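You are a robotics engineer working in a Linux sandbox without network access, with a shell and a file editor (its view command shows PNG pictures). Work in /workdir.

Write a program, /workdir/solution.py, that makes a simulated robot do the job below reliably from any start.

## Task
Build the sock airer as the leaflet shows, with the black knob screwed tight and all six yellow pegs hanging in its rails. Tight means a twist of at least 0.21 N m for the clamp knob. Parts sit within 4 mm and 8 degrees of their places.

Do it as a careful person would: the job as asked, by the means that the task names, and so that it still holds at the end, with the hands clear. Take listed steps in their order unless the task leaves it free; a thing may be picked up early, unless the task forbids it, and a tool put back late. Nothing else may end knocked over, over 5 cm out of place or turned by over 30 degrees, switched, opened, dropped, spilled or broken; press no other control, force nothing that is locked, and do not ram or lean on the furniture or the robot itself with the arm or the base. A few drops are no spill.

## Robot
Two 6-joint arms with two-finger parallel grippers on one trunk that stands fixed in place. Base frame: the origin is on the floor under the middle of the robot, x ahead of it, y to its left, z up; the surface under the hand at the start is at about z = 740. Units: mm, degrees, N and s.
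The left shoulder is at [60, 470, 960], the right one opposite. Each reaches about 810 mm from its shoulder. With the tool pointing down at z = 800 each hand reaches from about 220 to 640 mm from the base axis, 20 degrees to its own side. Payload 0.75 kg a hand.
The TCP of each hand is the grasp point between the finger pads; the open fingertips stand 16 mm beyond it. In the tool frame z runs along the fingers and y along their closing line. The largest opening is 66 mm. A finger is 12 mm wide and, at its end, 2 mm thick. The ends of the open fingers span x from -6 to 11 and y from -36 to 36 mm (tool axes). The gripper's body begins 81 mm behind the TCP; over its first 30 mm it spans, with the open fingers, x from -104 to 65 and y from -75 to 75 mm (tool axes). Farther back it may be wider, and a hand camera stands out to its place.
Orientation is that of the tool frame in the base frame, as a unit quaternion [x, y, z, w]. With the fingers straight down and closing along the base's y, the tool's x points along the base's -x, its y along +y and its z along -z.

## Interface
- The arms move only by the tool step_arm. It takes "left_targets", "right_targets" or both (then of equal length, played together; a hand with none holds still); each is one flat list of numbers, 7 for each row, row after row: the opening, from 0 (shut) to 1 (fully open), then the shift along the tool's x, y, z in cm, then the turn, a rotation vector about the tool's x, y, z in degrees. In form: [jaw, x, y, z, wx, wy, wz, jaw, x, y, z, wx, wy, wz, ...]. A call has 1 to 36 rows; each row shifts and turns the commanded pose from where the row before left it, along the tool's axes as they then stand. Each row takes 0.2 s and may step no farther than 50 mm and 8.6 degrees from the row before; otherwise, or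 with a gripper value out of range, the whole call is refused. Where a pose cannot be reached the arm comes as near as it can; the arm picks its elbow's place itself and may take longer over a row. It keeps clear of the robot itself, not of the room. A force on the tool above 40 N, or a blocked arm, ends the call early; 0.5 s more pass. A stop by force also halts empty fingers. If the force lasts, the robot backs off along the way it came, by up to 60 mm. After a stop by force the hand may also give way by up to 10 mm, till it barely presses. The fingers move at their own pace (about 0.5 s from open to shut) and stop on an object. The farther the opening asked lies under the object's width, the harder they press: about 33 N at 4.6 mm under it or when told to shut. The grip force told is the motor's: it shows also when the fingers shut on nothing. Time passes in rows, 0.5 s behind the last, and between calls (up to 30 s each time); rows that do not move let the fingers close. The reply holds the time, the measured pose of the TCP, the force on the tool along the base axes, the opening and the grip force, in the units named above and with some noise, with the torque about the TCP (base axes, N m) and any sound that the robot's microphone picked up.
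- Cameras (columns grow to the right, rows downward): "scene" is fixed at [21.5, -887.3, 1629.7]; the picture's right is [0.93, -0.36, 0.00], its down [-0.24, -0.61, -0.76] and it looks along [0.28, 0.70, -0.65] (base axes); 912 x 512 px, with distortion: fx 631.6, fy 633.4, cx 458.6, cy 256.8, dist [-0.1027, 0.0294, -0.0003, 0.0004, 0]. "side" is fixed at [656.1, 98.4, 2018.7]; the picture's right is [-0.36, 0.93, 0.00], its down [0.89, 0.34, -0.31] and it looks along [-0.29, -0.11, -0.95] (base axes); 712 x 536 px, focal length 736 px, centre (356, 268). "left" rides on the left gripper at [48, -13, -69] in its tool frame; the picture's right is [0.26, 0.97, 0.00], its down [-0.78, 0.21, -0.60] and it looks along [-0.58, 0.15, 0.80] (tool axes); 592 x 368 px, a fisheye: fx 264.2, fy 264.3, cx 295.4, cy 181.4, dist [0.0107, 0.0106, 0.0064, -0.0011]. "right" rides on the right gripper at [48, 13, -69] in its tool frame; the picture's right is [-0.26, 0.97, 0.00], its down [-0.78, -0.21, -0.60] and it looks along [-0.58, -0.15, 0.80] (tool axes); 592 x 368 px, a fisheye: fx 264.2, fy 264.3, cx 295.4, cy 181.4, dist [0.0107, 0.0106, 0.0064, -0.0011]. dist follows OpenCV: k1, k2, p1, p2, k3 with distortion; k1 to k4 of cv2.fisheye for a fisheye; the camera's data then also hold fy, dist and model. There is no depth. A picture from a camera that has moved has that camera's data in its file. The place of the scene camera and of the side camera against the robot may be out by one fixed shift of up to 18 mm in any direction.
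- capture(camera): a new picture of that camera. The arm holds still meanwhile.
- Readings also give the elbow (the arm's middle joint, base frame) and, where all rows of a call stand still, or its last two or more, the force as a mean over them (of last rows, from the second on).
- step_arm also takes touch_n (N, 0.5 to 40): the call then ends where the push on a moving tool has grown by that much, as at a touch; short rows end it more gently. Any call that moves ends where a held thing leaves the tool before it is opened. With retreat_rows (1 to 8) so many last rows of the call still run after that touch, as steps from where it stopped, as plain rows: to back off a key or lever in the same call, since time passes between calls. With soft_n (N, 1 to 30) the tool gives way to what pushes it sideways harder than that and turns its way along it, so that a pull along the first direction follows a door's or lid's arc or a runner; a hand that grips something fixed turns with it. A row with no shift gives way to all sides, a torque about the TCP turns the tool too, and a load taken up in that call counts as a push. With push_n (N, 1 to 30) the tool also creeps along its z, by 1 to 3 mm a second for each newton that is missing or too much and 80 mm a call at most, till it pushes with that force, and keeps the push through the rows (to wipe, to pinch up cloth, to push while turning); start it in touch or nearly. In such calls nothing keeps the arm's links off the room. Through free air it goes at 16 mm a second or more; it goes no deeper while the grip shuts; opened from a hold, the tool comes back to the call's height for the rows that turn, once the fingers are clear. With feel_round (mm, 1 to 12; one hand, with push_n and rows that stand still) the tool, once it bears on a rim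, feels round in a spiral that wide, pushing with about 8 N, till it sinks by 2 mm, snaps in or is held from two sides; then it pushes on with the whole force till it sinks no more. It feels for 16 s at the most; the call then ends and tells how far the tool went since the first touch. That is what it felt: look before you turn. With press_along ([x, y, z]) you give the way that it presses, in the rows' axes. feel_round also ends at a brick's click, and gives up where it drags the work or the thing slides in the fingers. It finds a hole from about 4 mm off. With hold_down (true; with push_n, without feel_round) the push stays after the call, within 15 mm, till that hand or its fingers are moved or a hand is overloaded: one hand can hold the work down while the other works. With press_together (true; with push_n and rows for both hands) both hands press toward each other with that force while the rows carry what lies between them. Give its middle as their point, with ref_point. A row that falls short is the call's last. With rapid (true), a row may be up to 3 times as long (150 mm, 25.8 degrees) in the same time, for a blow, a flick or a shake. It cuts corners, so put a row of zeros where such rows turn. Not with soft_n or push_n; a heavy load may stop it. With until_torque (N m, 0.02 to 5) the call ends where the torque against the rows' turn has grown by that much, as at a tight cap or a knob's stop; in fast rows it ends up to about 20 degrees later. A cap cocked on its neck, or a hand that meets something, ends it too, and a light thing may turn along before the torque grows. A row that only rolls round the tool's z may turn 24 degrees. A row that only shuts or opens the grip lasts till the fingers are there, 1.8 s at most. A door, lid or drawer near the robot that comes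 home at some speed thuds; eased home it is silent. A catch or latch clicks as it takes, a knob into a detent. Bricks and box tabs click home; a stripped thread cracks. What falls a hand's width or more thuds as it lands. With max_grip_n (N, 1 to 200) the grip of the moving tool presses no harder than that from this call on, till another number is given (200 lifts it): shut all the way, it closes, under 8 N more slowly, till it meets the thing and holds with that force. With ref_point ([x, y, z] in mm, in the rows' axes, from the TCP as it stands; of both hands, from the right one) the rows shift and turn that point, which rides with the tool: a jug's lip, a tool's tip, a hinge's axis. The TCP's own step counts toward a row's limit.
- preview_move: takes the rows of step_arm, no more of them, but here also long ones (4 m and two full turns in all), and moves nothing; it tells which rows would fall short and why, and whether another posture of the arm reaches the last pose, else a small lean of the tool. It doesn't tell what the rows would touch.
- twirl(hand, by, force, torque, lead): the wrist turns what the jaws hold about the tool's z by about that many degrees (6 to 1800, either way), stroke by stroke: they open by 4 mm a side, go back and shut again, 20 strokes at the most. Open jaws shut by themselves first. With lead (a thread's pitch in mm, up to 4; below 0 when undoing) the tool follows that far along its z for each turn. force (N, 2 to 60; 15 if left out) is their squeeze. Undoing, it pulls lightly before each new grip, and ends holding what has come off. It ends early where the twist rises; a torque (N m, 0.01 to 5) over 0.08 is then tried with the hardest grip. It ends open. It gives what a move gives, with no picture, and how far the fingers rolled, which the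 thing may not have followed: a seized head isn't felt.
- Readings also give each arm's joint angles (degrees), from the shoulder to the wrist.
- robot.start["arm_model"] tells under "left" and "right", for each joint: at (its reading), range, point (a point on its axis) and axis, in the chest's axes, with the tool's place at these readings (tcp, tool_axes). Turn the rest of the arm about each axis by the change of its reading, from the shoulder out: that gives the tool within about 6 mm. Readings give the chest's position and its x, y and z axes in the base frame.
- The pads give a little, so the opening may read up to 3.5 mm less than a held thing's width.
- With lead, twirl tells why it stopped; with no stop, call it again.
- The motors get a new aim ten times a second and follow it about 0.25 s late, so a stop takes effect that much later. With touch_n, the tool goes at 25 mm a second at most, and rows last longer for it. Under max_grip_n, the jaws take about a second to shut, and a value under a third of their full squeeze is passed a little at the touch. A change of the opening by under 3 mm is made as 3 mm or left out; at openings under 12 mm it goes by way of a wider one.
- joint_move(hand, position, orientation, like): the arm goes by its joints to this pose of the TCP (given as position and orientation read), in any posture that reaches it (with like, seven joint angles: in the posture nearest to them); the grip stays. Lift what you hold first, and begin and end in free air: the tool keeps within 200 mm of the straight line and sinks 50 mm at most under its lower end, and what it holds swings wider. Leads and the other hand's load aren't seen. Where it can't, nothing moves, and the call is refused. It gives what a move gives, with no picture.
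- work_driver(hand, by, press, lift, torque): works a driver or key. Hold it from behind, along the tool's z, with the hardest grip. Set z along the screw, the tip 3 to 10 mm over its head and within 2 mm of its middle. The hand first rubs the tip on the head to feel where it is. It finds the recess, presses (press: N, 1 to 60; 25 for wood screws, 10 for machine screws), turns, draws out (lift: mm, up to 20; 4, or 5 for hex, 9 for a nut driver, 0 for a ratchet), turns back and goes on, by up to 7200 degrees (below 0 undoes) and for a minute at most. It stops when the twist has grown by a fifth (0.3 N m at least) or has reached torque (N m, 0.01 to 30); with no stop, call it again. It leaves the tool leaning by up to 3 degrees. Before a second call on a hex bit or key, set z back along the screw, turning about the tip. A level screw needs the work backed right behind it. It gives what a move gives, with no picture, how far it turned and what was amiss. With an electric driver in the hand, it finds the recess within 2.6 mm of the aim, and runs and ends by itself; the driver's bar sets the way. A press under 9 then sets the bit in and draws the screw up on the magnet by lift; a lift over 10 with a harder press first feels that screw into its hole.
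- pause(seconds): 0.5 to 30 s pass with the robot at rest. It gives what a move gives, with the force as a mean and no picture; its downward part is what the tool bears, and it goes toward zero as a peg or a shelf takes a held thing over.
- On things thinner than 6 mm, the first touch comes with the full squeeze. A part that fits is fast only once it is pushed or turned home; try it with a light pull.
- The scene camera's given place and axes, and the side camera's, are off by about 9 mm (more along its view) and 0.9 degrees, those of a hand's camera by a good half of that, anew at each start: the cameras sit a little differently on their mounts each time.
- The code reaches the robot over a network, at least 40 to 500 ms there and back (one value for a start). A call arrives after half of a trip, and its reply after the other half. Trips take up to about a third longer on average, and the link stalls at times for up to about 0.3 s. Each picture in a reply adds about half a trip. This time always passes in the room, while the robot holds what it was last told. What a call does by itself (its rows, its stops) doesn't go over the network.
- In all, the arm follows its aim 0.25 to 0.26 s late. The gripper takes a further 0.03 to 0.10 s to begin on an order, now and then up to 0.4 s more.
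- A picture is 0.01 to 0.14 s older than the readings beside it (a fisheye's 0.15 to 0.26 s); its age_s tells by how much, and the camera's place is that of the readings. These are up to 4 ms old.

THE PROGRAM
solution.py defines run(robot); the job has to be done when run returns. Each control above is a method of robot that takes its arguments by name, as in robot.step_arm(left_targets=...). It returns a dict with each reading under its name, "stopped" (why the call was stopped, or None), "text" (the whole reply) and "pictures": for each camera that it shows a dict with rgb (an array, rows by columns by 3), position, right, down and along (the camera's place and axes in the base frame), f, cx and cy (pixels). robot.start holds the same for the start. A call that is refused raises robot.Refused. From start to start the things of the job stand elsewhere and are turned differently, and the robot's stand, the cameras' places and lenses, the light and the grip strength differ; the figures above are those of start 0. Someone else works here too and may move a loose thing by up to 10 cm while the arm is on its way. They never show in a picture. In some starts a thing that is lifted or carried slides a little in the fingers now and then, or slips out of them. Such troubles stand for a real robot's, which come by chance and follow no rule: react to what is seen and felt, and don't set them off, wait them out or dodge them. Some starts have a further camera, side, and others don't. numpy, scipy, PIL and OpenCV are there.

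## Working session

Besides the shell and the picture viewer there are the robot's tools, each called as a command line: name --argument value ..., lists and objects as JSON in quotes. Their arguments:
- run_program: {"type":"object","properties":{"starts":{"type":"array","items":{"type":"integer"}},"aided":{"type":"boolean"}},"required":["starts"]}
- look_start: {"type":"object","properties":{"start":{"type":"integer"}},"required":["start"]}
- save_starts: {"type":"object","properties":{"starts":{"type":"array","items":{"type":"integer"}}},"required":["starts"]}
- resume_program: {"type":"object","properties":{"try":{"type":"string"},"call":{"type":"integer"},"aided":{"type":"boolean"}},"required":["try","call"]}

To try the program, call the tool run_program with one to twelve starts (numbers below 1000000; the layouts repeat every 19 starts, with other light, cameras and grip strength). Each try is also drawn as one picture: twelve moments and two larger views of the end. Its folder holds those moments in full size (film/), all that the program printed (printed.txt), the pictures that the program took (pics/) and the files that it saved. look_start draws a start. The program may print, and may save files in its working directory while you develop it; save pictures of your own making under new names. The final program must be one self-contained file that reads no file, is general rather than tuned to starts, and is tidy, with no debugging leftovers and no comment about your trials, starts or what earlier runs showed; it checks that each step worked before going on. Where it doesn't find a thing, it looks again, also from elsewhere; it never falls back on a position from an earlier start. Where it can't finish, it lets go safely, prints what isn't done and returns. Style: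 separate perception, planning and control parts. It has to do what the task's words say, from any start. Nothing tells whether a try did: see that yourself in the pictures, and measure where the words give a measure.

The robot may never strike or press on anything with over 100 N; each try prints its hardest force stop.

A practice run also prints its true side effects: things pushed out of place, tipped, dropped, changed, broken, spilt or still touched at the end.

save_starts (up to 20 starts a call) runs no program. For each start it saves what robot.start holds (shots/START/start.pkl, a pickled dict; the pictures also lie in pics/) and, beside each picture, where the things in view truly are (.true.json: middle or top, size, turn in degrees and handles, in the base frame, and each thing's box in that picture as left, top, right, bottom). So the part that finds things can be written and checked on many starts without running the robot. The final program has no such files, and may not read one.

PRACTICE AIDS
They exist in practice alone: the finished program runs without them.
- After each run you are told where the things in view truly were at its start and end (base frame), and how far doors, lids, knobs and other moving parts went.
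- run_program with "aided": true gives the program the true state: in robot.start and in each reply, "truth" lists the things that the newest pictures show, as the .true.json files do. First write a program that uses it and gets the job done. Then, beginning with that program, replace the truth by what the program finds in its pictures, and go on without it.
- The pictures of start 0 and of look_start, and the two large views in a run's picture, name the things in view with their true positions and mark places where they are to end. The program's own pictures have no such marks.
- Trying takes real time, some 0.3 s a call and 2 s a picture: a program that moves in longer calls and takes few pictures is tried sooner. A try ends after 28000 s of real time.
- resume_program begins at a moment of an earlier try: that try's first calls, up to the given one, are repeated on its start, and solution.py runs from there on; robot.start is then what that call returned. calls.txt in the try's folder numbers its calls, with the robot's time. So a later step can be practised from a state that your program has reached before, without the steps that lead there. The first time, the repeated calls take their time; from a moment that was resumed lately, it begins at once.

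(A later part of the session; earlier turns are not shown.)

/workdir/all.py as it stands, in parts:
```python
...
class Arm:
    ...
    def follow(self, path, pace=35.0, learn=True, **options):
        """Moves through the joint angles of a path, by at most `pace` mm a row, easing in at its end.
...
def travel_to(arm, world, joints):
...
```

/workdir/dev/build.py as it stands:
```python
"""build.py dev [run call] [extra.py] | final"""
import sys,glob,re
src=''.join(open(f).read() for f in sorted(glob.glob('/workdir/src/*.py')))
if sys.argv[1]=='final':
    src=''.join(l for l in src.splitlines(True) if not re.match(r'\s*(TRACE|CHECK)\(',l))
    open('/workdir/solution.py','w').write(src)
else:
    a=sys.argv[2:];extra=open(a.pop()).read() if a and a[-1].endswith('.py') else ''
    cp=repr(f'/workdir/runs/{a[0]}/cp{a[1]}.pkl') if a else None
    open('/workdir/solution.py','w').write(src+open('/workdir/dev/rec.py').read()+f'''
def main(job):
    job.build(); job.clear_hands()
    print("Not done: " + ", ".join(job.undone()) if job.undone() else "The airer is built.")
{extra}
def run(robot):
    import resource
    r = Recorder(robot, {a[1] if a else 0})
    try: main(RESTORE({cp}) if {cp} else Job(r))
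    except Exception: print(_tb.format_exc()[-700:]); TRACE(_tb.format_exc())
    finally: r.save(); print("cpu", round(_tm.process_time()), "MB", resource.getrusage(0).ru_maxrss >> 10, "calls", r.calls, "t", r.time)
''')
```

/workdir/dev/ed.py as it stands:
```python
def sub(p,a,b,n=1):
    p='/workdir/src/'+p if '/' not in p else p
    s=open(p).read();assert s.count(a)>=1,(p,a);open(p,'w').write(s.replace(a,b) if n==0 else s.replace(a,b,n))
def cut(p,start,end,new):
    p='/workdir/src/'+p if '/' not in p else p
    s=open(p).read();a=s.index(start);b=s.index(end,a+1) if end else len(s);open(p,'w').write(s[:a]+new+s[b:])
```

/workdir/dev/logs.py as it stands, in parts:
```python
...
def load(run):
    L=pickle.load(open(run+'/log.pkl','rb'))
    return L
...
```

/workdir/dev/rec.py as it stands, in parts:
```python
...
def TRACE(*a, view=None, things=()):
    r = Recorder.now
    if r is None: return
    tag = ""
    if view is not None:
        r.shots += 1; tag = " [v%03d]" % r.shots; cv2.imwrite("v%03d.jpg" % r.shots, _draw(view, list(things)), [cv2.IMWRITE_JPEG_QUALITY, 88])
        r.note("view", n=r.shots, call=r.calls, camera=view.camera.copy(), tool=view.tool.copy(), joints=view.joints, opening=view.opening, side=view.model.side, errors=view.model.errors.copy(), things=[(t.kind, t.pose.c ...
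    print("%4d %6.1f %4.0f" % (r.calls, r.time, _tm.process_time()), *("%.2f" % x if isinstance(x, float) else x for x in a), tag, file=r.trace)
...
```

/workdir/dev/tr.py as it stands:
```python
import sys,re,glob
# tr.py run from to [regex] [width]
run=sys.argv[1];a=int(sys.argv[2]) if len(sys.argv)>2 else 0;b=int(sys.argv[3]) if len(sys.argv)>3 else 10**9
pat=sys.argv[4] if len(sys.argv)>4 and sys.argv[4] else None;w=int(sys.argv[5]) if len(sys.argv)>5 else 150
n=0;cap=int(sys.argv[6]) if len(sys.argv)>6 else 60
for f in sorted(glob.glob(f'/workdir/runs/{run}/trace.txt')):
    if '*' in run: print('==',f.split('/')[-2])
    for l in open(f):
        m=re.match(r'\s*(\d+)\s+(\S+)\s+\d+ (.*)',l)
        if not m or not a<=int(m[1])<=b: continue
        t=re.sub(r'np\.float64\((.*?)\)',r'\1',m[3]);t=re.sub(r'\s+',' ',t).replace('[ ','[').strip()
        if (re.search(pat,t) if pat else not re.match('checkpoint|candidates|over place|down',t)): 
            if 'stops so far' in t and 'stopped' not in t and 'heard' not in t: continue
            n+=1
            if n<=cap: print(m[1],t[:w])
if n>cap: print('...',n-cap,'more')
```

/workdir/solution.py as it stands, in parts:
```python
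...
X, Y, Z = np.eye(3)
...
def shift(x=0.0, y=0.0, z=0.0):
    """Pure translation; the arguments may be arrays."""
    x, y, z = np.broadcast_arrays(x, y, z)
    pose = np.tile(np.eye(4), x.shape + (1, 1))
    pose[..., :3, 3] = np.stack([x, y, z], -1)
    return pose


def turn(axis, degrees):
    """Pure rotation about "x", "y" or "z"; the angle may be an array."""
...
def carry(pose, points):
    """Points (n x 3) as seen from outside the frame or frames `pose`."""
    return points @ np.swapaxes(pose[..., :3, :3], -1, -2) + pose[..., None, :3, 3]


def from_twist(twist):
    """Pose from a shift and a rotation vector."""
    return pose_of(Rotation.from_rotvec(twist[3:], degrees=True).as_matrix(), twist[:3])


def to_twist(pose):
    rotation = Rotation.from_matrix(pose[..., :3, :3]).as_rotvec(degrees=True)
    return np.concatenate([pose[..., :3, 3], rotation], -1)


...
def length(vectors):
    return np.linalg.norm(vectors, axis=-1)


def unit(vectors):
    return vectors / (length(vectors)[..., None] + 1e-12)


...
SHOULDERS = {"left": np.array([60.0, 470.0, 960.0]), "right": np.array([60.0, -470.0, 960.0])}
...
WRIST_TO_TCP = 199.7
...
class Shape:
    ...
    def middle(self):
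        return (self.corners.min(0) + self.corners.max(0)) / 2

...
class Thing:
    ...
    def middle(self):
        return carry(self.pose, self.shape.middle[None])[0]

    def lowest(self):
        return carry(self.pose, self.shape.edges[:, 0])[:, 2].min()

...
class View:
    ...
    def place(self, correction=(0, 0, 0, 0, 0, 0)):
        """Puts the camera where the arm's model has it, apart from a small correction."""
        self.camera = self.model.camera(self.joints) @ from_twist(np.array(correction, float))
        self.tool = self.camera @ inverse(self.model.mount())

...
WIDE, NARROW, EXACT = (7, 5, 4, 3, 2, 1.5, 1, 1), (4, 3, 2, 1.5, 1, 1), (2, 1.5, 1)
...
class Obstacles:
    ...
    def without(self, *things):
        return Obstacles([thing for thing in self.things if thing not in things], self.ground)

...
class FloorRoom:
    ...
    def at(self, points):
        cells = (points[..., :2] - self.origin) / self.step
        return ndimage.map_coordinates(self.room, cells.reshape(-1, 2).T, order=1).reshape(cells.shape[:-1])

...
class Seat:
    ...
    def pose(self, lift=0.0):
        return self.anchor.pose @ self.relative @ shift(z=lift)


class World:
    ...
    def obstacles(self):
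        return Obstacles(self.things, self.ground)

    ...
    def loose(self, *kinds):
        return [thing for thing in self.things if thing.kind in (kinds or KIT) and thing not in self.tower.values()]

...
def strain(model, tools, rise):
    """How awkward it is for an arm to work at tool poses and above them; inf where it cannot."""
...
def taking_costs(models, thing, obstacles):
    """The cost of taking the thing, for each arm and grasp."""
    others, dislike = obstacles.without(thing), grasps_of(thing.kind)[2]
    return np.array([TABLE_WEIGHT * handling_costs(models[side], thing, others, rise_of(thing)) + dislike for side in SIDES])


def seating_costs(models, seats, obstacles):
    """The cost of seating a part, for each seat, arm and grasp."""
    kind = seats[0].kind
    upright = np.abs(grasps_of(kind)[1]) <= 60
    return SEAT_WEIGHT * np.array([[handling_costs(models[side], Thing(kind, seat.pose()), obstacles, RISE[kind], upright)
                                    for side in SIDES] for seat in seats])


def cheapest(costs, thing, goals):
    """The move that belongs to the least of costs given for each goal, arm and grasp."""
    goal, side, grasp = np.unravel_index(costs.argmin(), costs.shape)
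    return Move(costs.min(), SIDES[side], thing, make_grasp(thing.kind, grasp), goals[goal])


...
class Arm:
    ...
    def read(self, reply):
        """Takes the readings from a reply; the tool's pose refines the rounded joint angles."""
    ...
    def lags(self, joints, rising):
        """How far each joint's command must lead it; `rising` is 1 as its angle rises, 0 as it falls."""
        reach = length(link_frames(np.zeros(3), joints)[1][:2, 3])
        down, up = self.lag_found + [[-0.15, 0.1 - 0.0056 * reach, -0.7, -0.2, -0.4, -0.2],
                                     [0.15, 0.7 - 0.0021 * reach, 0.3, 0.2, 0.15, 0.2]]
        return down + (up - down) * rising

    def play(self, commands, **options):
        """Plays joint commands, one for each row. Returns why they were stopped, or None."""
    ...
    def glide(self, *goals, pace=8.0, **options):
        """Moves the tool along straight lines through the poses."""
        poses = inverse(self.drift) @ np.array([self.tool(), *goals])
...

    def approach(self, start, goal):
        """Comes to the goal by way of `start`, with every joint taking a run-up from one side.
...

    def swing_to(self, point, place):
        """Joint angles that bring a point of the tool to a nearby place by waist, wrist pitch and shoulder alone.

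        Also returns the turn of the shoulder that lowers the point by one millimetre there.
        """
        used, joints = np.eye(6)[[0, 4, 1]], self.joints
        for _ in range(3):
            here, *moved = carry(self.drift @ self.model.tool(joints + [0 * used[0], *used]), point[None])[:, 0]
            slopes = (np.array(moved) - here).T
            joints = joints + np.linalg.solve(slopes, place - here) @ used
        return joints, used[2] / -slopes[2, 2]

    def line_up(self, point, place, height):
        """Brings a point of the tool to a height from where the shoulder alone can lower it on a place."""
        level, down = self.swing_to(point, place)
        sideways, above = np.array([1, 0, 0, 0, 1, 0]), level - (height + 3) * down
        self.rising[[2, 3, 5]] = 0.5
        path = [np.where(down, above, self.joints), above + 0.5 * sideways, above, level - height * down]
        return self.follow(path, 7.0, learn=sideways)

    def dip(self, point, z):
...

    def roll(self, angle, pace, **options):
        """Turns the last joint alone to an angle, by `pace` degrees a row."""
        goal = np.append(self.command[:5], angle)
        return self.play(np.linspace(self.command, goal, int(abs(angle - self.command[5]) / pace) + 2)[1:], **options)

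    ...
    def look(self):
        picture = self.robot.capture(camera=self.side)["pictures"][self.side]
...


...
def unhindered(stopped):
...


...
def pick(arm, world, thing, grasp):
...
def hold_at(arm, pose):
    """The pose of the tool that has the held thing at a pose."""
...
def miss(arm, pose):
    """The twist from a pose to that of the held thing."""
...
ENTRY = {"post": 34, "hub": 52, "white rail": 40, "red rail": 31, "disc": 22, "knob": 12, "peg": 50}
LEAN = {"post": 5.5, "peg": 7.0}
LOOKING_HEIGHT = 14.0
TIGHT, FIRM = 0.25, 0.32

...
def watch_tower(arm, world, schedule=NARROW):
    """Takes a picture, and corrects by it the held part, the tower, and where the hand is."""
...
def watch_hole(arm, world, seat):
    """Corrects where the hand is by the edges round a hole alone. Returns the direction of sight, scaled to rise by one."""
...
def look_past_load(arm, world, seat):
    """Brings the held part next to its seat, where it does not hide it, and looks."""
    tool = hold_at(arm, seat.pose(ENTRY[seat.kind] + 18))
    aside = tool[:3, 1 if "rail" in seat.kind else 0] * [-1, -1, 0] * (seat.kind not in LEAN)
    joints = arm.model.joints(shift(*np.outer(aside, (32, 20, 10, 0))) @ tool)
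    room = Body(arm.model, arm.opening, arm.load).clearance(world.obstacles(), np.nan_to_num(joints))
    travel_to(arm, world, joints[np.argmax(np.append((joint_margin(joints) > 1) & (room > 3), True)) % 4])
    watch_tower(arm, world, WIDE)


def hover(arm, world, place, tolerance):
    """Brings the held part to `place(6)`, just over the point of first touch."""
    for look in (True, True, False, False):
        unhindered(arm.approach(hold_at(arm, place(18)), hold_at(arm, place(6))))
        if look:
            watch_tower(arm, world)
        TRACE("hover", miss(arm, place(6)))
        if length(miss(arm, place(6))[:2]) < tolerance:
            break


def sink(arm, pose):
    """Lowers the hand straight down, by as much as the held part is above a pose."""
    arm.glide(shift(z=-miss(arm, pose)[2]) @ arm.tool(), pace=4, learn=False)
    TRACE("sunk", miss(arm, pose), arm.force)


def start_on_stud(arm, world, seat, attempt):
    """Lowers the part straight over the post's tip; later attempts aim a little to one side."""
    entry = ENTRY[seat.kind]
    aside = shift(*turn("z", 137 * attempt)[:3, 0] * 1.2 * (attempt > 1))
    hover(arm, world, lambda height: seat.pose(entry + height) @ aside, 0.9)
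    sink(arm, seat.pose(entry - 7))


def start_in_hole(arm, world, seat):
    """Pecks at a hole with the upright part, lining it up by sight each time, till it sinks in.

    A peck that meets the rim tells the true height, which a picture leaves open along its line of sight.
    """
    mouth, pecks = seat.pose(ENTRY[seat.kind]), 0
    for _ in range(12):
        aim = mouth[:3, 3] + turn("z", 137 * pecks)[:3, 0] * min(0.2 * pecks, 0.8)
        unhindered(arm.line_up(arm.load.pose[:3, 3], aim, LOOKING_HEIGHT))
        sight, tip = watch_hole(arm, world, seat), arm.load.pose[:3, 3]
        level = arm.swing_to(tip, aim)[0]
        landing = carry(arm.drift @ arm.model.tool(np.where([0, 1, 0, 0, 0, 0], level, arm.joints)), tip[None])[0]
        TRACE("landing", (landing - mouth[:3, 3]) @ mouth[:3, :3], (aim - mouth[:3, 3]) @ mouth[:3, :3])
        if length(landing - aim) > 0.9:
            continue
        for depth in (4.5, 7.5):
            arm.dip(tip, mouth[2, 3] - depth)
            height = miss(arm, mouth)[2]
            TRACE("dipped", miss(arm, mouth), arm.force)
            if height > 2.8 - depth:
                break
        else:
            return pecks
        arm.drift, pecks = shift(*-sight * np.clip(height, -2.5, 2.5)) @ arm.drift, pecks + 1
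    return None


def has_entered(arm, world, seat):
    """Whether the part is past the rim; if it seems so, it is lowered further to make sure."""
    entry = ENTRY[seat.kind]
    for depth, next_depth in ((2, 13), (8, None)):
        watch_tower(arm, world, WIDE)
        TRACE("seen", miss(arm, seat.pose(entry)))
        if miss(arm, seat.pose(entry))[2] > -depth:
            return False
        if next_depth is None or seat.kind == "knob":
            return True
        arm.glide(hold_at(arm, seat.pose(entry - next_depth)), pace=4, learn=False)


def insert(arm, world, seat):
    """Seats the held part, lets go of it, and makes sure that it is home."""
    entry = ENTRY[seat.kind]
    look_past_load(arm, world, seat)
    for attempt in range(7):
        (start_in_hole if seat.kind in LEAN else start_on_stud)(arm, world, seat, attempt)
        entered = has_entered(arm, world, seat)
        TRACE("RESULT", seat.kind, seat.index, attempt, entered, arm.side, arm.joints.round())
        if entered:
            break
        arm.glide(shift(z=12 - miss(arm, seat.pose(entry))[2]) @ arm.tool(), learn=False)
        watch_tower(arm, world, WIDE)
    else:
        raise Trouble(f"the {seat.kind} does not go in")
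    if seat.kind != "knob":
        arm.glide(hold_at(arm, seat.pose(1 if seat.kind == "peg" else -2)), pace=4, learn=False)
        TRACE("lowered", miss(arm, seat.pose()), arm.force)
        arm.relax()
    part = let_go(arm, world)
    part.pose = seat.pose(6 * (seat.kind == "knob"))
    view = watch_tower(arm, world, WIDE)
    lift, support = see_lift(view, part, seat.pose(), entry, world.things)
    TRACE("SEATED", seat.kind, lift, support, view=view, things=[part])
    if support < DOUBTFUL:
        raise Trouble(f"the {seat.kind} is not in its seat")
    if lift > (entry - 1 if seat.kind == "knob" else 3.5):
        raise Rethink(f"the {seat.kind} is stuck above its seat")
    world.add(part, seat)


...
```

```bash
cd /workdir; cat dev/ed.py; cat > /tmp/e.py <<'EOF'
exec(open('/workdir/dev/ed.py').read())
cut('g_control','    def swing_to(','    def roll(','''    def swing_to(self, point, place):
        """Joint angles that bring a point of the tool to a nearby place by waist, shoulder and wrist pitch alone."""
        used, joints = np.eye(6)[[0, 1, 4]], self.joints
        for _ in range(3):
            here, *moved = carry(self.drift @ self.model.tool(joints + [0 * used[0], *used]), point[None])[:, 0]
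            joints = joints + np.linalg.solve((np.array(moved) - here).T, place - here) @ used
        return joints

    def tap(self, point, place):
        """Eases off, swings a point of the tool over a place, and lowers it toward that by the shoulder.

        Waist and wrist are too soft to drag anything, so they only swing while the shoulder does not press.
        """
        goal, is_shoulder = self.swing_to(point, place), np.arange(6) == 1
        self.rising = np.where(np.abs(goal - self.joints) > 0.04, goal > self.joints, 0.5)
        pressing = goal + self.lags(goal, self.rising)
        eased = np.where(is_shoulder, self.joints + self.lags(goal, 0.35), pressing)
        unhindered(self.play([np.where(is_shoulder, eased, self.command), eased, eased, pressing, pressing]))

''')
cut('i_seating','def start_in_hole(','def has_entered(','''def leaning(corner):
    """The turn that makes one corner of an upright part's foot its lowest."""
    return from_twist(np.array([0, 0, 0, -corner[1], corner[0], 0]) * LEAN)


def best_corner(arm, mouth):
    """The corner of a hole toward which the wrist swings the part without pressing it down."""
    def cost(corner):
        tool = hold_at(arm, mouth @ leaning(corner))
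        outward = unit((mouth[:3, 3] - SHOULDERS[arm.side]) * [1, 1, 0])
        rise = (mouth[:3, :3] @ corner) @ outward * ((mouth[:3, 3] - carry(tool, -WRIST_TO_TCP * Z[None])[0]) @ outward) / 250
        return strain(arm.model, tool, 20) + 20 * max(-rise, 0)

    return min((X + Y, X - Y, Y - X, -X - Y), key=cost)


def start_in_hole(arm, world, seat, attempt):
    """Dips the leaning part's lowest corner into the hole, and edges it to the hole's corner till it sinks in."""
    corner = best_corner(arm, seat.pose(ENTRY[seat.kind]))
    inset = INSET + 0.7 * (attempt % 3)
    hover(arm, lambda height: seat.pose(ENTRY[seat.kind] + height + 3) @ shift(*-inset * corner) @ leaning(corner), 1.5,
          lambda: watch_hole(arm, world, seat))
    mouth, tip = seat.pose(ENTRY[seat.kind]), arm.load.pose[:3, 3]
    height, across = miss(arm, mouth)[2], -inset
    for _ in range(24):
        arm.tap(tip, carry(mouth, (across * corner + (height - TAP) * Z)[None])[0])
        before, height = height, miss(arm, mouth)[2]
        TRACE("tap", across, miss(arm, mouth)[:3] * (corner + Z), shoulder_torque(arm), arm.joints[2])
        across += 1.0 * (before - height < 1.0)
        if height < -4.5 or across > 4.5:
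            break
    if height > -4.5:
        return False
    arm.drift = shift(*mouth[:3, :2] @ (-0.7 * miss(arm, mouth)[:2])) @ arm.drift
    arm.glide(hold_at(arm, mouth @ shift(z=-13)), pace=4, learn=False)
    TRACE("upright", miss(arm, mouth), shoulder_torque(arm))
    return miss(arm, mouth)[2] < -9


''')
cut('i_seating','def hover(','def sink(','''def hover(arm, place, tolerance, look):
    """Brings the held part to `place(6)`, just over the point of first touch, and checks that by looks."""
    for is_looking in (True, True, False, False):
        unhindered(arm.approach(hold_at(arm, place(18)), hold_at(arm, place(6))))
        if is_looking:
            look()
        TRACE("hover", miss(arm, place(6)))
        if length(miss(arm, place(6))[:2]) < tolerance:
            break


''')
sub('i_seating','hover(arm, world, lambda height: seat.pose(entry + height) @ aside, 0.9)','hover(arm, lambda height: seat.pose(entry + height) @ aside, 0.9, lambda: watch_tower(arm, world))')
sub('i_seating','''LEAN = {"post": 5.5, "peg": 7.0}
LOOKING_HEIGHT = 14.0
''','''INSERTED = ("post", "peg")
LEAN, INSET, TAP = 6.0, 2.2, 3.0
''')
sub('i_seating','(seat.kind not in LEAN)','(seat.kind not in INSERTED)')
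sub('i_seating','if seat.kind in LEAN else','if seat.kind in INSERTED else')
EOF
python /tmp/e.py; cat >> dev/rec.py <<'EOF'
def shoulder_torque(arm):
    return float(np.cross((arm.reading[:3, 3] - SHOULDERS[arm.side]) / 1000, arm.force) @ -turn("z", arm.joints[0])[:3, 1])
EOF
cat > dev/exC.py <<'EOF'
def main(job):
    world = job.world; arm = job.arms["left"]; np.random.seed(1)
    watch_tower(arm, world, WIDE)
    peg = min(world.loose("peg"), key=lambda t: length(t.middle()[:2] - [522, 266]))
    seats = world.seats(12); ob = world.obstacles()
    move = cheapest(seating_costs(job.models, seats, ob.without(peg)) + taking_costs(job.models, peg, ob), peg, seats)
    pick(arm, world, peg, move.grasp); out = []
    for index in (12, 8, 9, 10, 12, 8, 9, 10, 9, 8):
        seat = min(world.seats(index), key=lambda s: strain(arm.model, hold_at(arm, s.pose(30)), 30))
        try:
            look_past_load(arm, world, seat)
            k = start_in_hole(arm, world, seat, 0)
        except Trouble as e: k = str(e)[:12]
        tilt = to_twist(arm.grasp.pose @ arm.load.pose)[3:]
        TRACE("RESULT", index, k, arm.joints.round(), tilt); out.append(k)
        arm.glide(shift(z=14 - miss(arm, seat.pose(50))[2]) @ arm.tool(), learn=False)
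    print(out)
EOF
python dev/build.py dev 024_start2 468 dev/exC.py; python -m py_compile solution.py
```

```text
def sub(p,a,b,n=1):
    p='/workdir/src/'+p if '/' not in p else p
    s=open(p).read();assert s.count(a)>=1,(p,a);open(p,'w').write(s.replace(a,b) if n==0 else s.replace(a,b,n))
def cut(p,start,end,new):
    p='/workdir/src/'+p if '/' not in p else p
    s=open(p).read();a=s.index(start);b=s.index(end,a+1) if end else len(s);open(p,'w').write(s[:a]+new+s[b:])
Traceback (most recent call last):
  File "/tmp/e.py", line 2, in <module>
    cut('g_control','    def swing_to(','    def roll(','''    def swing_to(self, point, place):
    ~~~^^^^^^^^^^^^^^^^^^^^^^^^^^^^^^^^^^^^^^^^^^^^^^^^^^^^^^^^^^^^^^^^^^^^^^^^^^^^^^^^^^^^^^^^^
            """Joint angles that bring a point of the tool to a nearby place by waist, shoulder and wrist pitch alone."""
            ^^^^^^^^^^^^^^^^^^^^^^^^^^^^^^^^^^^^^^^^^^^^^^^^^^^^^^^^^^^^^^^^^^^^^^^^^^^^^^^^^^^^^^^^^^^^^^^^^^^^^^^^^^^^^
    ...<16 lines>...
    
    
    ''')
    ^^^^
  File "<string>", line 6, in cut
FileNotFoundError: [Errno 2] No such file or directory: '/workdir/src/g_control'
```

```bash
cd /workdir; sed -i "s|'/workdir/src/'+p if '/' not in p else p|'/workdir/src/'+p.removesuffix('.py')+'.py' if '/' not in p else p|" dev/ed.py; python /tmp/e.py; python dev/build.py dev 024_start2 468 dev/exC.py; python -m py_compile solution.py; grep -c "def tap" solution.py
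```

```text
1
```

resume_program --try "024_start2" --call 468

```text
start 2: the program ran to its end; ended at 1405 s after 156 calls; force stops 0; side effects: pa peg3 is still touched; picture: runs/027_start2/film.png
truly, at the start (base frame, mm): airer base middle [467.0, 68.0, 765.0], turned 174.0 degrees; airer post middle [465.0, -212.0, 847.0], turned -110.0 degrees; square hub middle [454.0, -61.0, 746.0], turned 78.0 degrees; white rail middle [453.0, 297.0, 749.0], turned 35.0 degrees; red rail middle [440.0, 180.0, 749.0], turned 1.0 degrees; sock peg middle [525.0, -128.0, 773.0], turned 135.0 degrees; sock peg middle [284.0, -161.0, 773.0], turned -93.0 degrees; sock peg middle [379.0, -248.0, 773.0], turned -54.0 degrees; sock peg middle [287.0, -102.0, 773.0], turned 61.0 degrees; sock peg middle [495.0, -342.0, 773.0], turned 6.0 degrees; sock peg middle [552.0, -44.0, 773.0], turned 7.0 degrees; round clamp disc middle [329.0, 118.0, 745.0], turned 78.0 degrees; clamp knob middle [343.0, 0.0, 751.0], turned -156.0 degrees; peg block middle [355.0, -145.0, 758.0], turned -90.0 degrees; roller cover middle [410.0, -365.0, 793.0], turned 90.0 degrees; post block middle [465.0, -212.0, 760.0], turned -110.0 degrees
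truly, at the end (base frame, mm): airer base middle [328.0, 63.0, 765.0], turned 146.0 degrees; airer post middle [328.0, 64.0, 857.0], turned -34.0 degrees; square hub middle [328.0, 64.0, 912.0], turned -36.0 degrees; white rail middle [328.0, 64.0, 927.0], turned -128.0 degrees; red rail middle [328.0, 64.0, 927.0], turned 143.0 degrees; sock peg middle [447.0, 7.0, 773.0], turned 75.0 degrees; sock peg middle [284.0, -161.0, 773.0], turned -93.0 degrees; sock peg middle [379.0, -248.0, 773.0], turned -54.0 degrees; sock peg middle [287.0, 12.0, 986.0], turned 52.0 degrees; sock peg middle [509.0, 206.0, 748.0], turned -73.0 degrees; sock peg middle [552.0, -44.0, 773.0], turned 7.0 degrees; round clamp disc middle [328.0, 64.0, 941.0], turned 138.0 degrees; clamp knob middle [328.0, 64.0, 957.0], turned 25.0 degrees; spool middle [380.0, -460.0, 781.0], turned 90.0 degrees; peg block middle [355.0, -145.0, 758.0], turned -90.0 degrees; roller cover middle [410.0, -365.0, 793.0], turned 90.0 degrees
[np.True_, np.True_, np.True_, False, np.True_, np.True_, False, False, False, np.True_]
cpu 6 MB 126 calls 624 t 1405.4
```

```bash
cd /workdir; python dev/tr.py 027_start2 0 99999 'hover|tap|upright|RESULT' 90 150
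```

```text
480 hover [-1.1 0.33 -0.5 0.03 0.2 -0.09]
481 tap -2.20 [-1.72 -1.95 5.31] -0.53 92.00
482 tap -2.20 [-1.69 -1.59 1.69] -0.01 91.98
483 tap -2.20 [-2.04 -1.21 0.34] 0.13 91.89
484 tap -2.20 [-1.74 -1.39 -0.2 ] 0.90 91.86
485 tap -1.20 [-0.03 -1.71 -3.06] -0.21 91.79
486 tap -1.20 [-1.6 -0.22 -5.5 ] 0.65 91.79
487 upright [-0.33 1.47 -12.1 -0.21 0.03 -0.3 ] -0.21
487 RESULT 12 True [-58. 10. 91. -5. 79. -19.] [-0.99 0.5 -0.03]
492 hover [1.35 0.1 -0.85 -0.3 -0.32 0.2 ]
493 tap -2.20 [-1.36 -0.44 5.67] 0.40 62.11
494 tap -2.20 [0.08 -3.34 4.9 ] -0.10 62.10
495 tap -1.20 [-0.88 0.12 1.89] -0.92 62.03
496 tap -1.20 [1.22 -3.06 1.84] 1.95 61.99
497 tap -0.20 [0.54 0.5 -1.64] -0.65 61.90
498 tap -0.20 [1.82 -0.71 -4.43] -0.67 61.91
499 tap -0.20 [0.64 1. -6.34] -0.93 61.81
500 upright [1.3 -0.07 -10.16 0.33 -0.09 -0.16] -0.54
500 RESULT 8 True [-62. 30. 61. -4. 88. -114.] [-0.82 0.43 0.07]
505 hover [-0.65 -0.94 -0.41 -0.22 0.19 -0.14]
506 tap -2.20 [-0.32 -1.99 5.29] -1.10 76.98
507 tap -2.20 [-0.86 -2.4 3.59] 0.58 76.98
508 tap -2.20 [-1.18 -1.45 2.7 ] 1.66 76.98
509 tap -1.20 [-0.53 -1.11 0.94] 0.88 76.99
510 tap -1.20 [-0.13 -1.38 0.39] 1.83 77.09
511 tap -0.20 [-0.69 0.97 -1.61] -0.32 77.10
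512 tap -0.20 [0.36 -1.32 -5.22] -0.43 77.12
513 upright [1.38 0.64 -10.88 0.1 0.05 0.19] -1.53
513 RESULT 9 True [-48. 22. 73. -4. 84. -100.] [-1.1 0.33 0.26]
518 hover [0.56 0.47 -0.21 0.09 -0.05 0.33]
519 tap -2.20 [-1.34 0.55 6.56] 0.72 79.81
520 tap -2.20 [-0.04 -3.81 6.16] 2.15 79.92
521 tap -1.20 [0.11 -1.39 5.83] 0.95 79.93
522 tap -0.20 [0.08 1.56 0.44] -0.86 79.90
523 tap -0.20 [1.2 -3.04 -0.53] 0.88 79.88
524 tap 0.80 [0.59 1.24 -1.05] 0.95 79.81
525 tap 1.80 [1.55 2.02 -1.32] 0.98 79.69
526 tap 2.80 [1.61 3.03 -1.27] 1.38 79.59
527 tap 3.80 [2.37 4.58 -1.21] 1.54 79.51
527 RESULT 10 False [-46. 16. 80. 2. 80. -99.] [-0.63 0.06 0.36]
532 hover [0.4 0.08 -1.38 -0.24 -0.12 -0.1 ]
533 tap -2.20 [-2.43 -0.69 3.41] 0.18 91.58
534 tap -2.20 [-0.95 -0.91 1.28] 0.57 91.56
535 tap -2.20 [-2.91 -0.18 0.42] 1.42 91.54
536 tap -1.20 [-0.68 -0.8 -2.99] -0.35 91.50
537 tap -1.20 [-1.6 0.3 -6.48] 0.05 91.42
538 upright [0.3 1.87 -11.19 0.04 -0.03 0.03] -0.25
538 RESULT 12 True [-59. 10. 91. -5. 79. -22.] [-0.9 0.12 0.36]
543 hover [0.48 -0.48 1.78 -0.23 0.02 -0.03]
544 tap -2.20 [0.12 -2.26 7.59] -0.37 59.99
545 tap -2.20 [-1.76 -0.27 6.42] 0.54 59.92
546 tap -2.20 [0.54 -4.03 4.77] -0.58 59.70
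547 tap -2.20 [-1.01 -0.47 2.92] -0.29 59.72
548 tap -2.20 [0.74 -2.81 2.8 ] 1.20 59.69
549 tap -1.20 [-0.99 0.45 1.77] 2.53 59.79
550 tap -1.20 [1.56 -2.6 1.64] 1.15 59.87
551 tap -0.20 [1.43 0.39 1.99] 3.85 59.82
552 tap 0.80 [0.96 3.11 -0.41] -1.29 59.83
553 tap 0.80 [3.3 -0.56 -0.36] 2.20 59.86
554 tap 1.80 [0.72 4.53 -2.96] -0.95 60.03
555 tap 1.80 [2.69 1.23 -4.97] -0.26 59.99
556 upright [1.77 0.48 -9.23 0.43 -0.06 0.25] -0.79
556 RESULT 8 True [-62. 30. 59. -3. 89. -116.] [-0.78 0.25 0.41]
561 hover [-0.9 -0.94 0.72 0.1 -0.29 -0.33]
562 tap -2.20 [-1.2 -3.02 4.73] -1.09 76.97
563 tap -2.20 [-0.03 -1.24 4.36] 1.05 76.93
564 tap -1.20 [1.05 -0.28 0.71] -0.60 76.87
565 tap -1.20 [1.74 -3.47 0.72] 1.55 76.83
566 tap -0.20 [0.12 2.04 -1.31] -0.13 76.82
567 tap -0.20 [0.41 -2.01 -1.07] 1.12 76.78
568 tap 0.80 [-0.4 1.81 -1.96] 1.08 76.79
569 tap 1.80 [0.43 -0.4 -1.33] 1.15 76.70
570 tap 2.80 [2.25 4.03 -1.84] 0.91 76.72
571 tap 3.80 [5.59 1.38 -1.91] 1.99 76.72
571 RESULT 9 False [-53. 18. 77. 3. 81. -106.] [-0.61 0.09 0.48]
576 hover [0.17 0.1 -0.33 -0.14 0. 0.29]
577 tap -2.20 [-1.47 -1.47 7.8 ] 0.06 79.03
578 tap -1.20 [-0.8 -1.14 6.18] 0.21 79.04
579 tap -1.20 [-1.44 -1.23 4.5 ] 0.43 79.02
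580 tap -1.20 [-1.14 -1.08 2.88] 0.20 79.02
581 tap -1.20 [0.02 -3.03 2.96] 1.41 79.08
582 tap -0.20 [0.04 1.31 2.4 ] 0.88 79.09
583 tap 0.80 [1.75 -1.23 0.9 ] -0.81 79.24
584 tap 0.80 [0.87 2.53 -1.01] 1.46 79.27
585 tap 0.80 [-0.22 -1.07 -2.01] 1.25 79.31
586 tap 1.80 [-0.56 1.26 -2.59] 2.13 79.30
587 tap 2.80 [-0.12 1.7 -2.36] 2.55 79.30
588 tap 3.80 [1.47 3.84 -2.29] 2.44 79.33
588 RESULT 10 False [-46. 17. 79. 2. 81. -99.] [-0.47 0.12 0.5 ]
593 hover [-0.78 -1.06 0.85 0.04 0.14 -0.19]
594 tap -2.20 [0.06 -3.99 8.27] 1.29 76.41
595 tap -2.20 [-0.86 -0.23 5.35] 0.18 76.41
596 tap -2.20 [0.47 -3.77 5.08] 0.58 76.40
597 tap -1.20 [-0.58 1.06 2.16] -0.17 76.40
598 tap -1.20 [0.46 -3.48 0.38] 0.88 76.38
599 tap -1.20 [-0.46 -0.18 0.33] 0.77 76.30
600 tap -0.20 [1.12 -2.7 -0.97] -0.39 76.29
601 tap -0.20 [-0.49 1.29 -1.82] 1.19 76.29
602 tap 0.80 [0.17 -1.72 -1.6 ] 3.01 76.31
603 tap 1.80 [0.23 3.17 -1.83] 1.08 76.32
604 tap 2.80 [1.15 -0.17 -1.21] 1.67 76.30
605 tap 3.80 [1.38 3.25 -1.32] 3.50 76.33
605 RESULT 9 False [-52. 18. 76. 3. 82. -105.] [-0.37 0.12 0.49]
610 hover [1.45 -0.58 0.7 -0.03 0.48 0.02]
612 hover [0.41 -0.17 -0.08 0.06 0.08 0.11]
613 tap -2.20 [-0.77 -0.36 5.2 ] -1.81 59.42
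614 tap -2.20 [0.84 -2.96 3.33] -0.66 59.31
615 tap -2.20 [-1.1 1.42 2.85] 0.86 59.32
616 tap -1.20 [1.57 -2.95 2.76] 1.52 59.32
617 tap -0.20 [-0.8 2.16 0.51] 1.61 59.72
618 tap -0.20 [3.01 -2.39 -0.71] 0.16 59.89
619 tap -0.20 [0.78 1.88 -1.54] 1.23 59.91
620 tap 0.80 [2.64 -0.36 -4.07] -1.35 59.98
621 tap 0.80 [1.39 2.92 -4.31] 0.73 59.79
622 tap 1.80 [2.83 -0.39 -7.18] 2.28 60.32
623 upright [1.48 -0.75 -9.69 0.04 -0.22 -0.07] -1.18
623 RESULT 8 True [-62. 31. 57. -3. 91. -115.] [-0.49 0.03 0.49]
```

```bash
cd /workdir; cat > dev/exD.py <<'EOF'
def main(job):
    world = job.world; arm = job.arms["left"]
    for q0 in ([-46, 12, 80, 2, 80, -99.], [-62, 26, 58, -3, 90, -115.]):
        q0 = np.array(q0); q0[1] -= 4
        travel_to(arm, world, q0)
        for stir in (0, 0.6):
            def go(c):
                arm.play([c + np.eye(6)[5] * stir * s for s in (1, -1, 1, -1, 0)])
            for j, step, n in ((1, .06, 10), (4, .1, 10), (4, -.1, 12), (0, .05, 8), (0, -.05, 10)):
                if j != 4 or step > 0:
                    if step > 0:
                        arm.follow([q0 - np.eye(6)[j] * 1.5 - np.eye(6)[2] * .6, q0], 8, learn=False)
                        arm.rising[np.arange(6) != j] = .5; c = q0 + arm.lags(q0, arm.rising); go(c); first = arm.joints.copy(); c0 = c.copy()
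                out = []
                for k in range(n):
                    c = c + np.eye(6)[j] * step; go(c); out.append(arm.joints - first)
                out = np.array(out)
                TRACE("stir", stir, "joint", j, step, out[:, j], "others", np.abs(np.delete(out, [j, 5], 1)).max(0), "lag", c[j] - arm.joints[j])
EOF
python dev/build.py dev 024_start2 468 dev/exD.py
```

```text
(no output)
```

resume_program --try "024_start2" --call 468

```text
start 2: the program ran to its end; ended at 1494 s after 226 calls; force stops 0; side effects: none; picture: runs/028_start2/film.png
truly, at the start (base frame, mm): airer base middle [467.0, 68.0, 765.0], turned 174.0 degrees; airer post middle [465.0, -212.0, 847.0], turned -110.0 degrees; square hub middle [454.0, -61.0, 746.0], turned 78.0 degrees; white rail middle [453.0, 297.0, 749.0], turned 35.0 degrees; red rail middle [440.0, 180.0, 749.0], turned 1.0 degrees; sock peg middle [525.0, -128.0, 773.0], turned 135.0 degrees; sock peg middle [284.0, -161.0, 773.0], turned -93.0 degrees; sock peg middle [379.0, -248.0, 773.0], turned -54.0 degrees; sock peg middle [287.0, -102.0, 773.0], turned 61.0 degrees; sock peg middle [495.0, -342.0, 773.0], turned 6.0 degrees; sock peg middle [552.0, -44.0, 773.0], turned 7.0 degrees; round clamp disc middle [329.0, 118.0, 745.0], turned 78.0 degrees; clamp knob middle [343.0, 0.0, 751.0], turned -156.0 degrees; peg block middle [355.0, -145.0, 758.0], turned -90.0 degrees; roller cover middle [410.0, -365.0, 793.0], turned 90.0 degrees; post block middle [465.0, -212.0, 760.0], turned -110.0 degrees
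truly, at the end (base frame, mm): airer base middle [328.0, 63.0, 765.0], turned 146.0 degrees; airer post middle [328.0, 63.0, 857.0], turned -36.0 degrees; square hub middle [328.0, 63.0, 912.0], turned -39.0 degrees; white rail middle [328.0, 63.0, 927.0], turned -130.0 degrees; red rail middle [328.0, 63.0, 927.0], turned 140.0 degrees; sock peg middle [447.0, 7.0, 773.0], turned 75.0 degrees; sock peg middle [284.0, -161.0, 773.0], turned -93.0 degrees; sock peg middle [379.0, -248.0, 773.0], turned -54.0 degrees; sock peg middle [521.0, 261.0, 773.0], turned -15.0 degrees; sock peg middle [509.0, 206.0, 748.0], turned -73.0 degrees; sock peg middle [552.0, -44.0, 773.0], turned 7.0 degrees; round clamp disc middle [328.0, 64.0, 941.0], turned 135.0 degrees; clamp knob middle [328.0, 63.0, 957.0], turned 23.0 degrees; spool middle [380.0, -460.0, 781.0], turned 90.0 degrees; roller cover middle [410.0, -365.0, 793.0], turned 90.0 degrees; roller handle middle [490.0, -450.0, 831.0], turned -90.0 degrees
cpu 1 MB 106 calls 694 t 1494.4
```

```bash
cd /workdir; python dev/tr.py 028_start2 0 99999 '' 190 150
```

```text
481 stir 0 joint 1 0.06 [0.03 0.08 0.09 0.11 0.11 0.13 0.18 0.19 0.2 0.29] others [0.03 0.12 0.1 0.29] lag -0.09
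493 stir 0 joint 4 0.10 [0.02 0.02 0.01 0.01 0.7 0.7 0.69 0.72 0.7 1.23] others [0.1 0.03 0.27 0.12] lag -0.02
505 stir 0 joint 4 -0.10 [1.21 1.28 1.29 1. 1. 1. 0.99 0.4 0.41 0.38 0.31 0.3 ] others [0.07 0.11 0.51 0.11] lag -0.29
515 stir 0 joint 0 0.05 [0.01 0. 0.01 0.05 0.05 0.09 0.12 0.19] others [0.04 0.23 0.2 0.01] lag 0.24
525 stir 0 joint 0 -0.05 [0.2 0.24 0.25 0.24 0.19 0.18 0.16 0.11 0.12 0.11] others [0.11 0.27 0.22 0.18] lag -0.18
537 stir 0.60 joint 1 0.06 [-0.01 0.02 0.1 0.22 0.33 0.44 0.43 0.49 0.49 0.53] others [0.09 0.2 0.11 0.12] lag -0.22
549 stir 0.60 joint 4 0.10 [-0.01 -0.01 0.51 0.51 0.52 0.53 0.72 0.7 1.02 1. ] others [0.11 0.05 0.11 0.2 ] lag 0.11
561 stir 0.60 joint 4 -0.10 [1. 0.99 1.1 0.83 0.82 0.81 0.61 0.6 0.31 0.31 0. -0. ] others [0.11 0.04 0.19 0.2 ] lag -0.09
571 stir 0.60 joint 0 0.05 [0.13 0.15 0.23 0.22 0.3 0.29 0.31 0.5 ] others [0.11 0.03 0.3 0.18] lag -0.06
581 stir 0.60 joint 0 -0.05 [0.48 0.29 0.27 0.27 0.27 0.21 0.21 0.22 0.19 0.1 ] others [0.26 0.13 0.3 0.13] lag -0.16
594 stir 0 joint 1 0.06 [0.06 0.06 0.1 0.13 0.14 0.14 0.4 0.46 0.47 0.49] others [0.04 0.57 0.03 0.29] lag -0.16
606 stir 0 joint 4 0.10 [0.07 0.07 0.57 0.59 0.59 0.57 0.58 0.91 0.97 0.97] others [0.07 0.01 0.11 0.12] lag 0.20
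618 stir 0 joint 4 -0.10 [0.98 0.96 1.07 1.07 1.07 1.08 0.98 0.97 0.06 0.07 0.07 0.05] others [0.09 0.05 0.41 0.13] lag -0.07
628 stir 0 joint 0 0.05 [0.01 0.01 0.05 0.05 0.1 0.19 0.2 0.21] others [0.17 0.14 0.02 0.18] lag 0.22
638 stir 0 joint 0 -0.05 [0.22 0.23 0.27 0.24 0.21 0.2 0.2 0.19 0.17 0.01] others [0.31 0.31 0.12 0.31] lag -0.07
650 stir 0.60 joint 1 0.06 [0.02 0.03 0.04 0.08 0.26 0.33 0.31 0.34 0.34 0.37] others [0.06 0.21 0.28 0.32] lag -0.26
662 stir 0.60 joint 4 0.10 [-0.01 0.01 0.51 0.62 0.61 0.71 0.63 0.98 0.98 0.91] others [0.09 0.07 0.18 0.21] lag 0.30
674 stir 0.60 joint 4 -0.10 [0.9 0.9 0.89 0.9 0.9 0.62 0.58 0.51 0.29 0.29 0.31 -0.39] others [0.15 0.14 0.4 0.23] lag 0.40
684 stir 0.60 joint 0 0.05 [0.12 0.15 0.32 0.4 0.37 0.47 0.47 0.57] others [0.17 0.16 0.1 0.21] lag 0.07
694 stir 0.60 joint 0 -0.05 [0.54 0.52 0.49 0.5 0.47 0.39 0.32 0.28 0.21 0.18] others [0.33 0.27 0.18 0.13] lag -0.04
```

```bash
cd /workdir; cat > /tmp/e.py <<'EOF'
exec(open('/workdir/dev/ed.py').read())
cut('g_control','    def swing_to(','    def roll(','''    def swings(self, point):
        """For each base axis, the turns of waist, shoulder and wrist pitch that move a point of the tool 1 mm along it."""
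        used = np.eye(6)[[0, 1, 4]]
        here, *moved = carry(self.model.tool(self.joints + [0 * used[0], *used]), point[None])[:, 0]
        return np.linalg.solve(np.array(moved) - here, used)

    def tap(self, joints, ease):
        """Presses down with the shoulder toward some joint angles, which the other joints are only aimed at.

        Waist and wrist are too soft to drag anything; with `ease` the shoulder lets up first, so that they can follow.
        """
        self.rising = np.where(np.arange(6) == 1, 1.0, 0.5)
        pressing = joints + self.lags(joints, self.rising)
        eased = np.where(np.arange(6) == 1, self.joints + self.lags(joints, 0.35), pressing)
        unhindered(self.play([eased] * 3 * ease + [pressing] * 2))

''')
cut('i_seating','def start_in_hole(','def has_entered(','''def start_in_hole(arm, world, seat, attempt):
    """Dips the leaning part's lowest corner into the hole, and edges it to the hole's corner till it sinks in."""
    corner = best_corner(arm, seat.pose(ENTRY[seat.kind]))
    inset = INSET + 0.7 * (attempt % 3)
    hover(arm, lambda height: seat.pose(ENTRY[seat.kind] + height + 1) @ shift(*-inset * corner) @ leaning(corner), 1.2,
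          lambda: watch_hole(arm, world, seat))
    mouth, first, start = seat.pose(ENTRY[seat.kind]), arm.joints, miss(arm, seat.pose(ENTRY[seat.kind]))[:3]
    swings = mouth[:3, :3].T @ arm.swings(arm.load.pose[:3, 3])
    height, rim, edged, is_blocked = start[2], -2.0, 0.0, False
    while height > rim - 2.7 and edged < inset + 6:
        edged += is_blocked
        aim = first + (edged * corner + (height - TAP - start[2]) * Z) @ swings
        arm.tap(np.where(np.arange(6) == 1, arm.joints - TAP * swings[2], aim), is_blocked)
        before, height = height, miss(arm, mouth)[2]
        is_blocked = before - height < 1.2 and height < 3.5
        rim = max(height, -2.0) if is_blocked and height > rim - 1 else rim
        TRACE("tap", edged, miss(arm, mouth)[:3] * (corner + Z), shoulder_torque(arm), arm.joints - first)
    if height > rim - 2.7:
        return False
    arm.drift = shift(*mouth[:3, :2] @ (-0.7 * miss(arm, mouth)[:2])) @ arm.drift
    for depth in (9.5, 15):
        arm.glide(hold_at(arm, mouth @ shift(z=-depth)), pace=4, learn=False)
        TRACE("upright", miss(arm, mouth), shoulder_torque(arm))
        if miss(arm, mouth)[2] > 5 - depth:
            return False
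    return True


''')
sub('i_seating','LEAN, INSET, TAP = 6.0, 2.2, 3.0','LEAN, INSET, TAP = 7.0, 2.2, 3.2')
sub('i_seating','        rim = max(height, -2.0) if is_blocked and height > rim - 1 else rim\n','')
sub('i_seating','height, rim, edged, is_blocked = start[2], -2.0, 0.0, False','height, rim, edged, is_blocked = start[2], -1.5, 0.0, False')
sub('i_seating','is_blocked = before - height < 1.2 and height < 3.5','is_blocked = before - height < 1.2 and (height < 3 or before - height < 0.3)')
EOF
python /tmp/e.py; python dev/build.py dev 024_start2 468 dev/exC.py; python -m py_compile solution.py
```

```text
(no output)
```

resume_program --try "024_start2" --call 468

```text
start 2: the program ran to its end; ended at 1151 s after 13 calls; force stops 0; side effects: pa peg3 is still touched; picture: runs/029_start2/film.png
truly, at the start (base frame, mm): airer base middle [467.0, 68.0, 765.0], turned 174.0 degrees; airer post middle [465.0, -212.0, 847.0], turned -110.0 degrees; square hub middle [454.0, -61.0, 746.0], turned 78.0 degrees; white rail middle [453.0, 297.0, 749.0], turned 35.0 degrees; red rail middle [440.0, 180.0, 749.0], turned 1.0 degrees; sock peg middle [525.0, -128.0, 773.0], turned 135.0 degrees; sock peg middle [284.0, -161.0, 773.0], turned -93.0 degrees; sock peg middle [379.0, -248.0, 773.0], turned -54.0 degrees; sock peg middle [287.0, -102.0, 773.0], turned 61.0 degrees; sock peg middle [495.0, -342.0, 773.0], turned 6.0 degrees; sock peg middle [552.0, -44.0, 773.0], turned 7.0 degrees; round clamp disc middle [329.0, 118.0, 745.0], turned 78.0 degrees; clamp knob middle [343.0, 0.0, 751.0], turned -156.0 degrees; peg block middle [355.0, -145.0, 758.0], turned -90.0 degrees; roller cover middle [410.0, -365.0, 793.0], turned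 90.0 degrees; post block middle [465.0, -212.0, 760.0], turned -110.0 degrees
truly, at the end (base frame, mm): airer base middle [328.0, 63.0, 765.0], turned 146.0 degrees; airer post middle [328.0, 63.0, 857.0], turned -36.0 degrees; square hub middle [328.0, 63.0, 912.0], turned -39.0 degrees; white rail middle [328.0, 63.0, 927.0], turned -130.0 degrees; red rail middle [328.0, 63.0, 927.0], turned 140.0 degrees; sock peg middle [447.0, 7.0, 773.0], turned 75.0 degrees; sock peg middle [284.0, -161.0, 773.0], turned -93.0 degrees; sock peg middle [379.0, -248.0, 773.0], turned -54.0 degrees; sock peg middle [259.0, 117.0, 969.0], turned -40.0 degrees; sock peg middle [509.0, 206.0, 748.0], turned -73.0 degrees; sock peg middle [552.0, -44.0, 773.0], turned 7.0 degrees; round clamp disc middle [328.0, 64.0, 941.0], turned 135.0 degrees; clamp knob middle [328.0, 63.0, 957.0], turned 23.0 degrees; spool middle [380.0, -460.0, 781.0], turned 90.0 degrees; roller cover middle [410.0, -365.0, 793.0], turned 90.0 degrees; roller handle middle [490.0, -450.0, 831.0], turned -90.0 degrees
468.pkl') if '/workdir/runs/024_start2/cp468.pkl' else Job(r))
         ~~~~^^^^^^^^^^^^^^^^^^^^^^^^^^^^^^^^^^^^^^^^^^^^^^^^^^^^^^^^^^^^^^^^^^^^^^^^^^^^^^^^^^^^^^^^^^^^^^^^^^^
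  File "solution.py", line 2451, in main
    k = start_in_hole(arm, world, seat, 0)
  File "solution.py", line 1989, in start_in_hole
    arm.tap(np.where(np.arange(6) == 1, arm.joints - TAP * swings[2], aim), is_blocked)
    ~~~~~~~^^^^^^^^^^^^^^^^^^^^^^^^^^^^^^^^^^^^^^^^^^^^^^^^^^^^^^^^^^^^^^^^^^^^^^^^^^^^
  File "solution.py", line 1709, in tap
    unhindered(self.play([eased] * 3 * ease + [pressing] * 2))
                         ~~~~~~~~~~~~^~~~~~
TypeError: can't multiply sequence by non-int of type 'numpy.bool'

cpu 2 MB 119 calls 481 t 1150.9
```

```bash
cd /workdir; python dev/tr.py 029_start2 0 99999 'tap|upright|RESULT' 100 120
```

```text
481 tap 0.00 [-1.61 -1.34 1. ] 0.92 [-0.06 0.61 0.03 0. -0.09 -0.09]
```

```bash
cd /workdir; sed -i 's/\[eased\] \* 3 \* ease + /[eased] * (3 if ease else 0) + /' src/g_control.py; python dev/build.py dev 024_start2 468 dev/exC.py
```

```text
(no output)
```

resume_program --try "024_start2" --call 468

```text
start 2: the program ran to its end; ended at 1410 s after 167 calls; force stops 0; side effects: pa peg3 is still touched; picture: runs/030_start2/film.png
truly, at the start (base frame, mm): airer base middle [467.0, 68.0, 765.0], turned 174.0 degrees; airer post middle [465.0, -212.0, 847.0], turned -110.0 degrees; square hub middle [454.0, -61.0, 746.0], turned 78.0 degrees; white rail middle [453.0, 297.0, 749.0], turned 35.0 degrees; red rail middle [440.0, 180.0, 749.0], turned 1.0 degrees; sock peg middle [525.0, -128.0, 773.0], turned 135.0 degrees; sock peg middle [284.0, -161.0, 773.0], turned -93.0 degrees; sock peg middle [379.0, -248.0, 773.0], turned -54.0 degrees; sock peg middle [287.0, -102.0, 773.0], turned 61.0 degrees; sock peg middle [495.0, -342.0, 773.0], turned 6.0 degrees; sock peg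 middle [552.0, -44.0, 773.0], turned 7.0 degrees; round clamp disc middle [329.0, 118.0, 745.0], turned 78.0 degrees; clamp knob middle [343.0, 0.0, 751.0], turned -156.0 degrees; peg block middle [355.0, -145.0, 758.0], turned -90.0 degrees; roller cover middle [410.0, -365.0, 793.0], turned 90.0 degrees; post block middle [465.0, -212.0, 760.0], turned -110.0 degrees
truly, at the end (base frame, mm): airer base middle [328.0, 63.0, 765.0], turned 146.0 degrees; airer post middle [328.0, 64.0, 857.0], turned -34.0 degrees; square hub middle [328.0, 64.0, 912.0], turned -37.0 degrees; white rail middle [328.0, 64.0, 927.0], turned -128.0 degrees; red rail middle [328.0, 64.0, 927.0], turned 142.0 degrees; sock peg middle [447.0, 7.0, 773.0], turned 75.0 degrees; sock peg middle [284.0, -161.0, 773.0], turned -93.0 degrees; sock peg middle [379.0, -248.0, 773.0], turned -54.0 degrees; sock peg middle [290.0, 14.0, 979.0], turned 53.0 degrees; sock peg middle [509.0, 206.0, 748.0], turned -73.0 degrees; sock peg middle [552.0, -44.0, 773.0], turned 7.0 degrees; round clamp disc middle [328.0, 64.0, 941.0], turned 138.0 degrees; clamp knob middle [328.0, 64.0, 957.0], turned 25.0 degrees; peg block middle [355.0, -145.0, 758.0], turned -90.0 degrees; spool middle [380.0, -460.0, 781.0], turned 90.0 degrees; roller cover middle [410.0, -365.0, 793.0], turned 90.0 degrees
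[True, False, True, False, True, True, False, True, True, True]
cpu 6 MB 128 calls 635 t 1410.4
```

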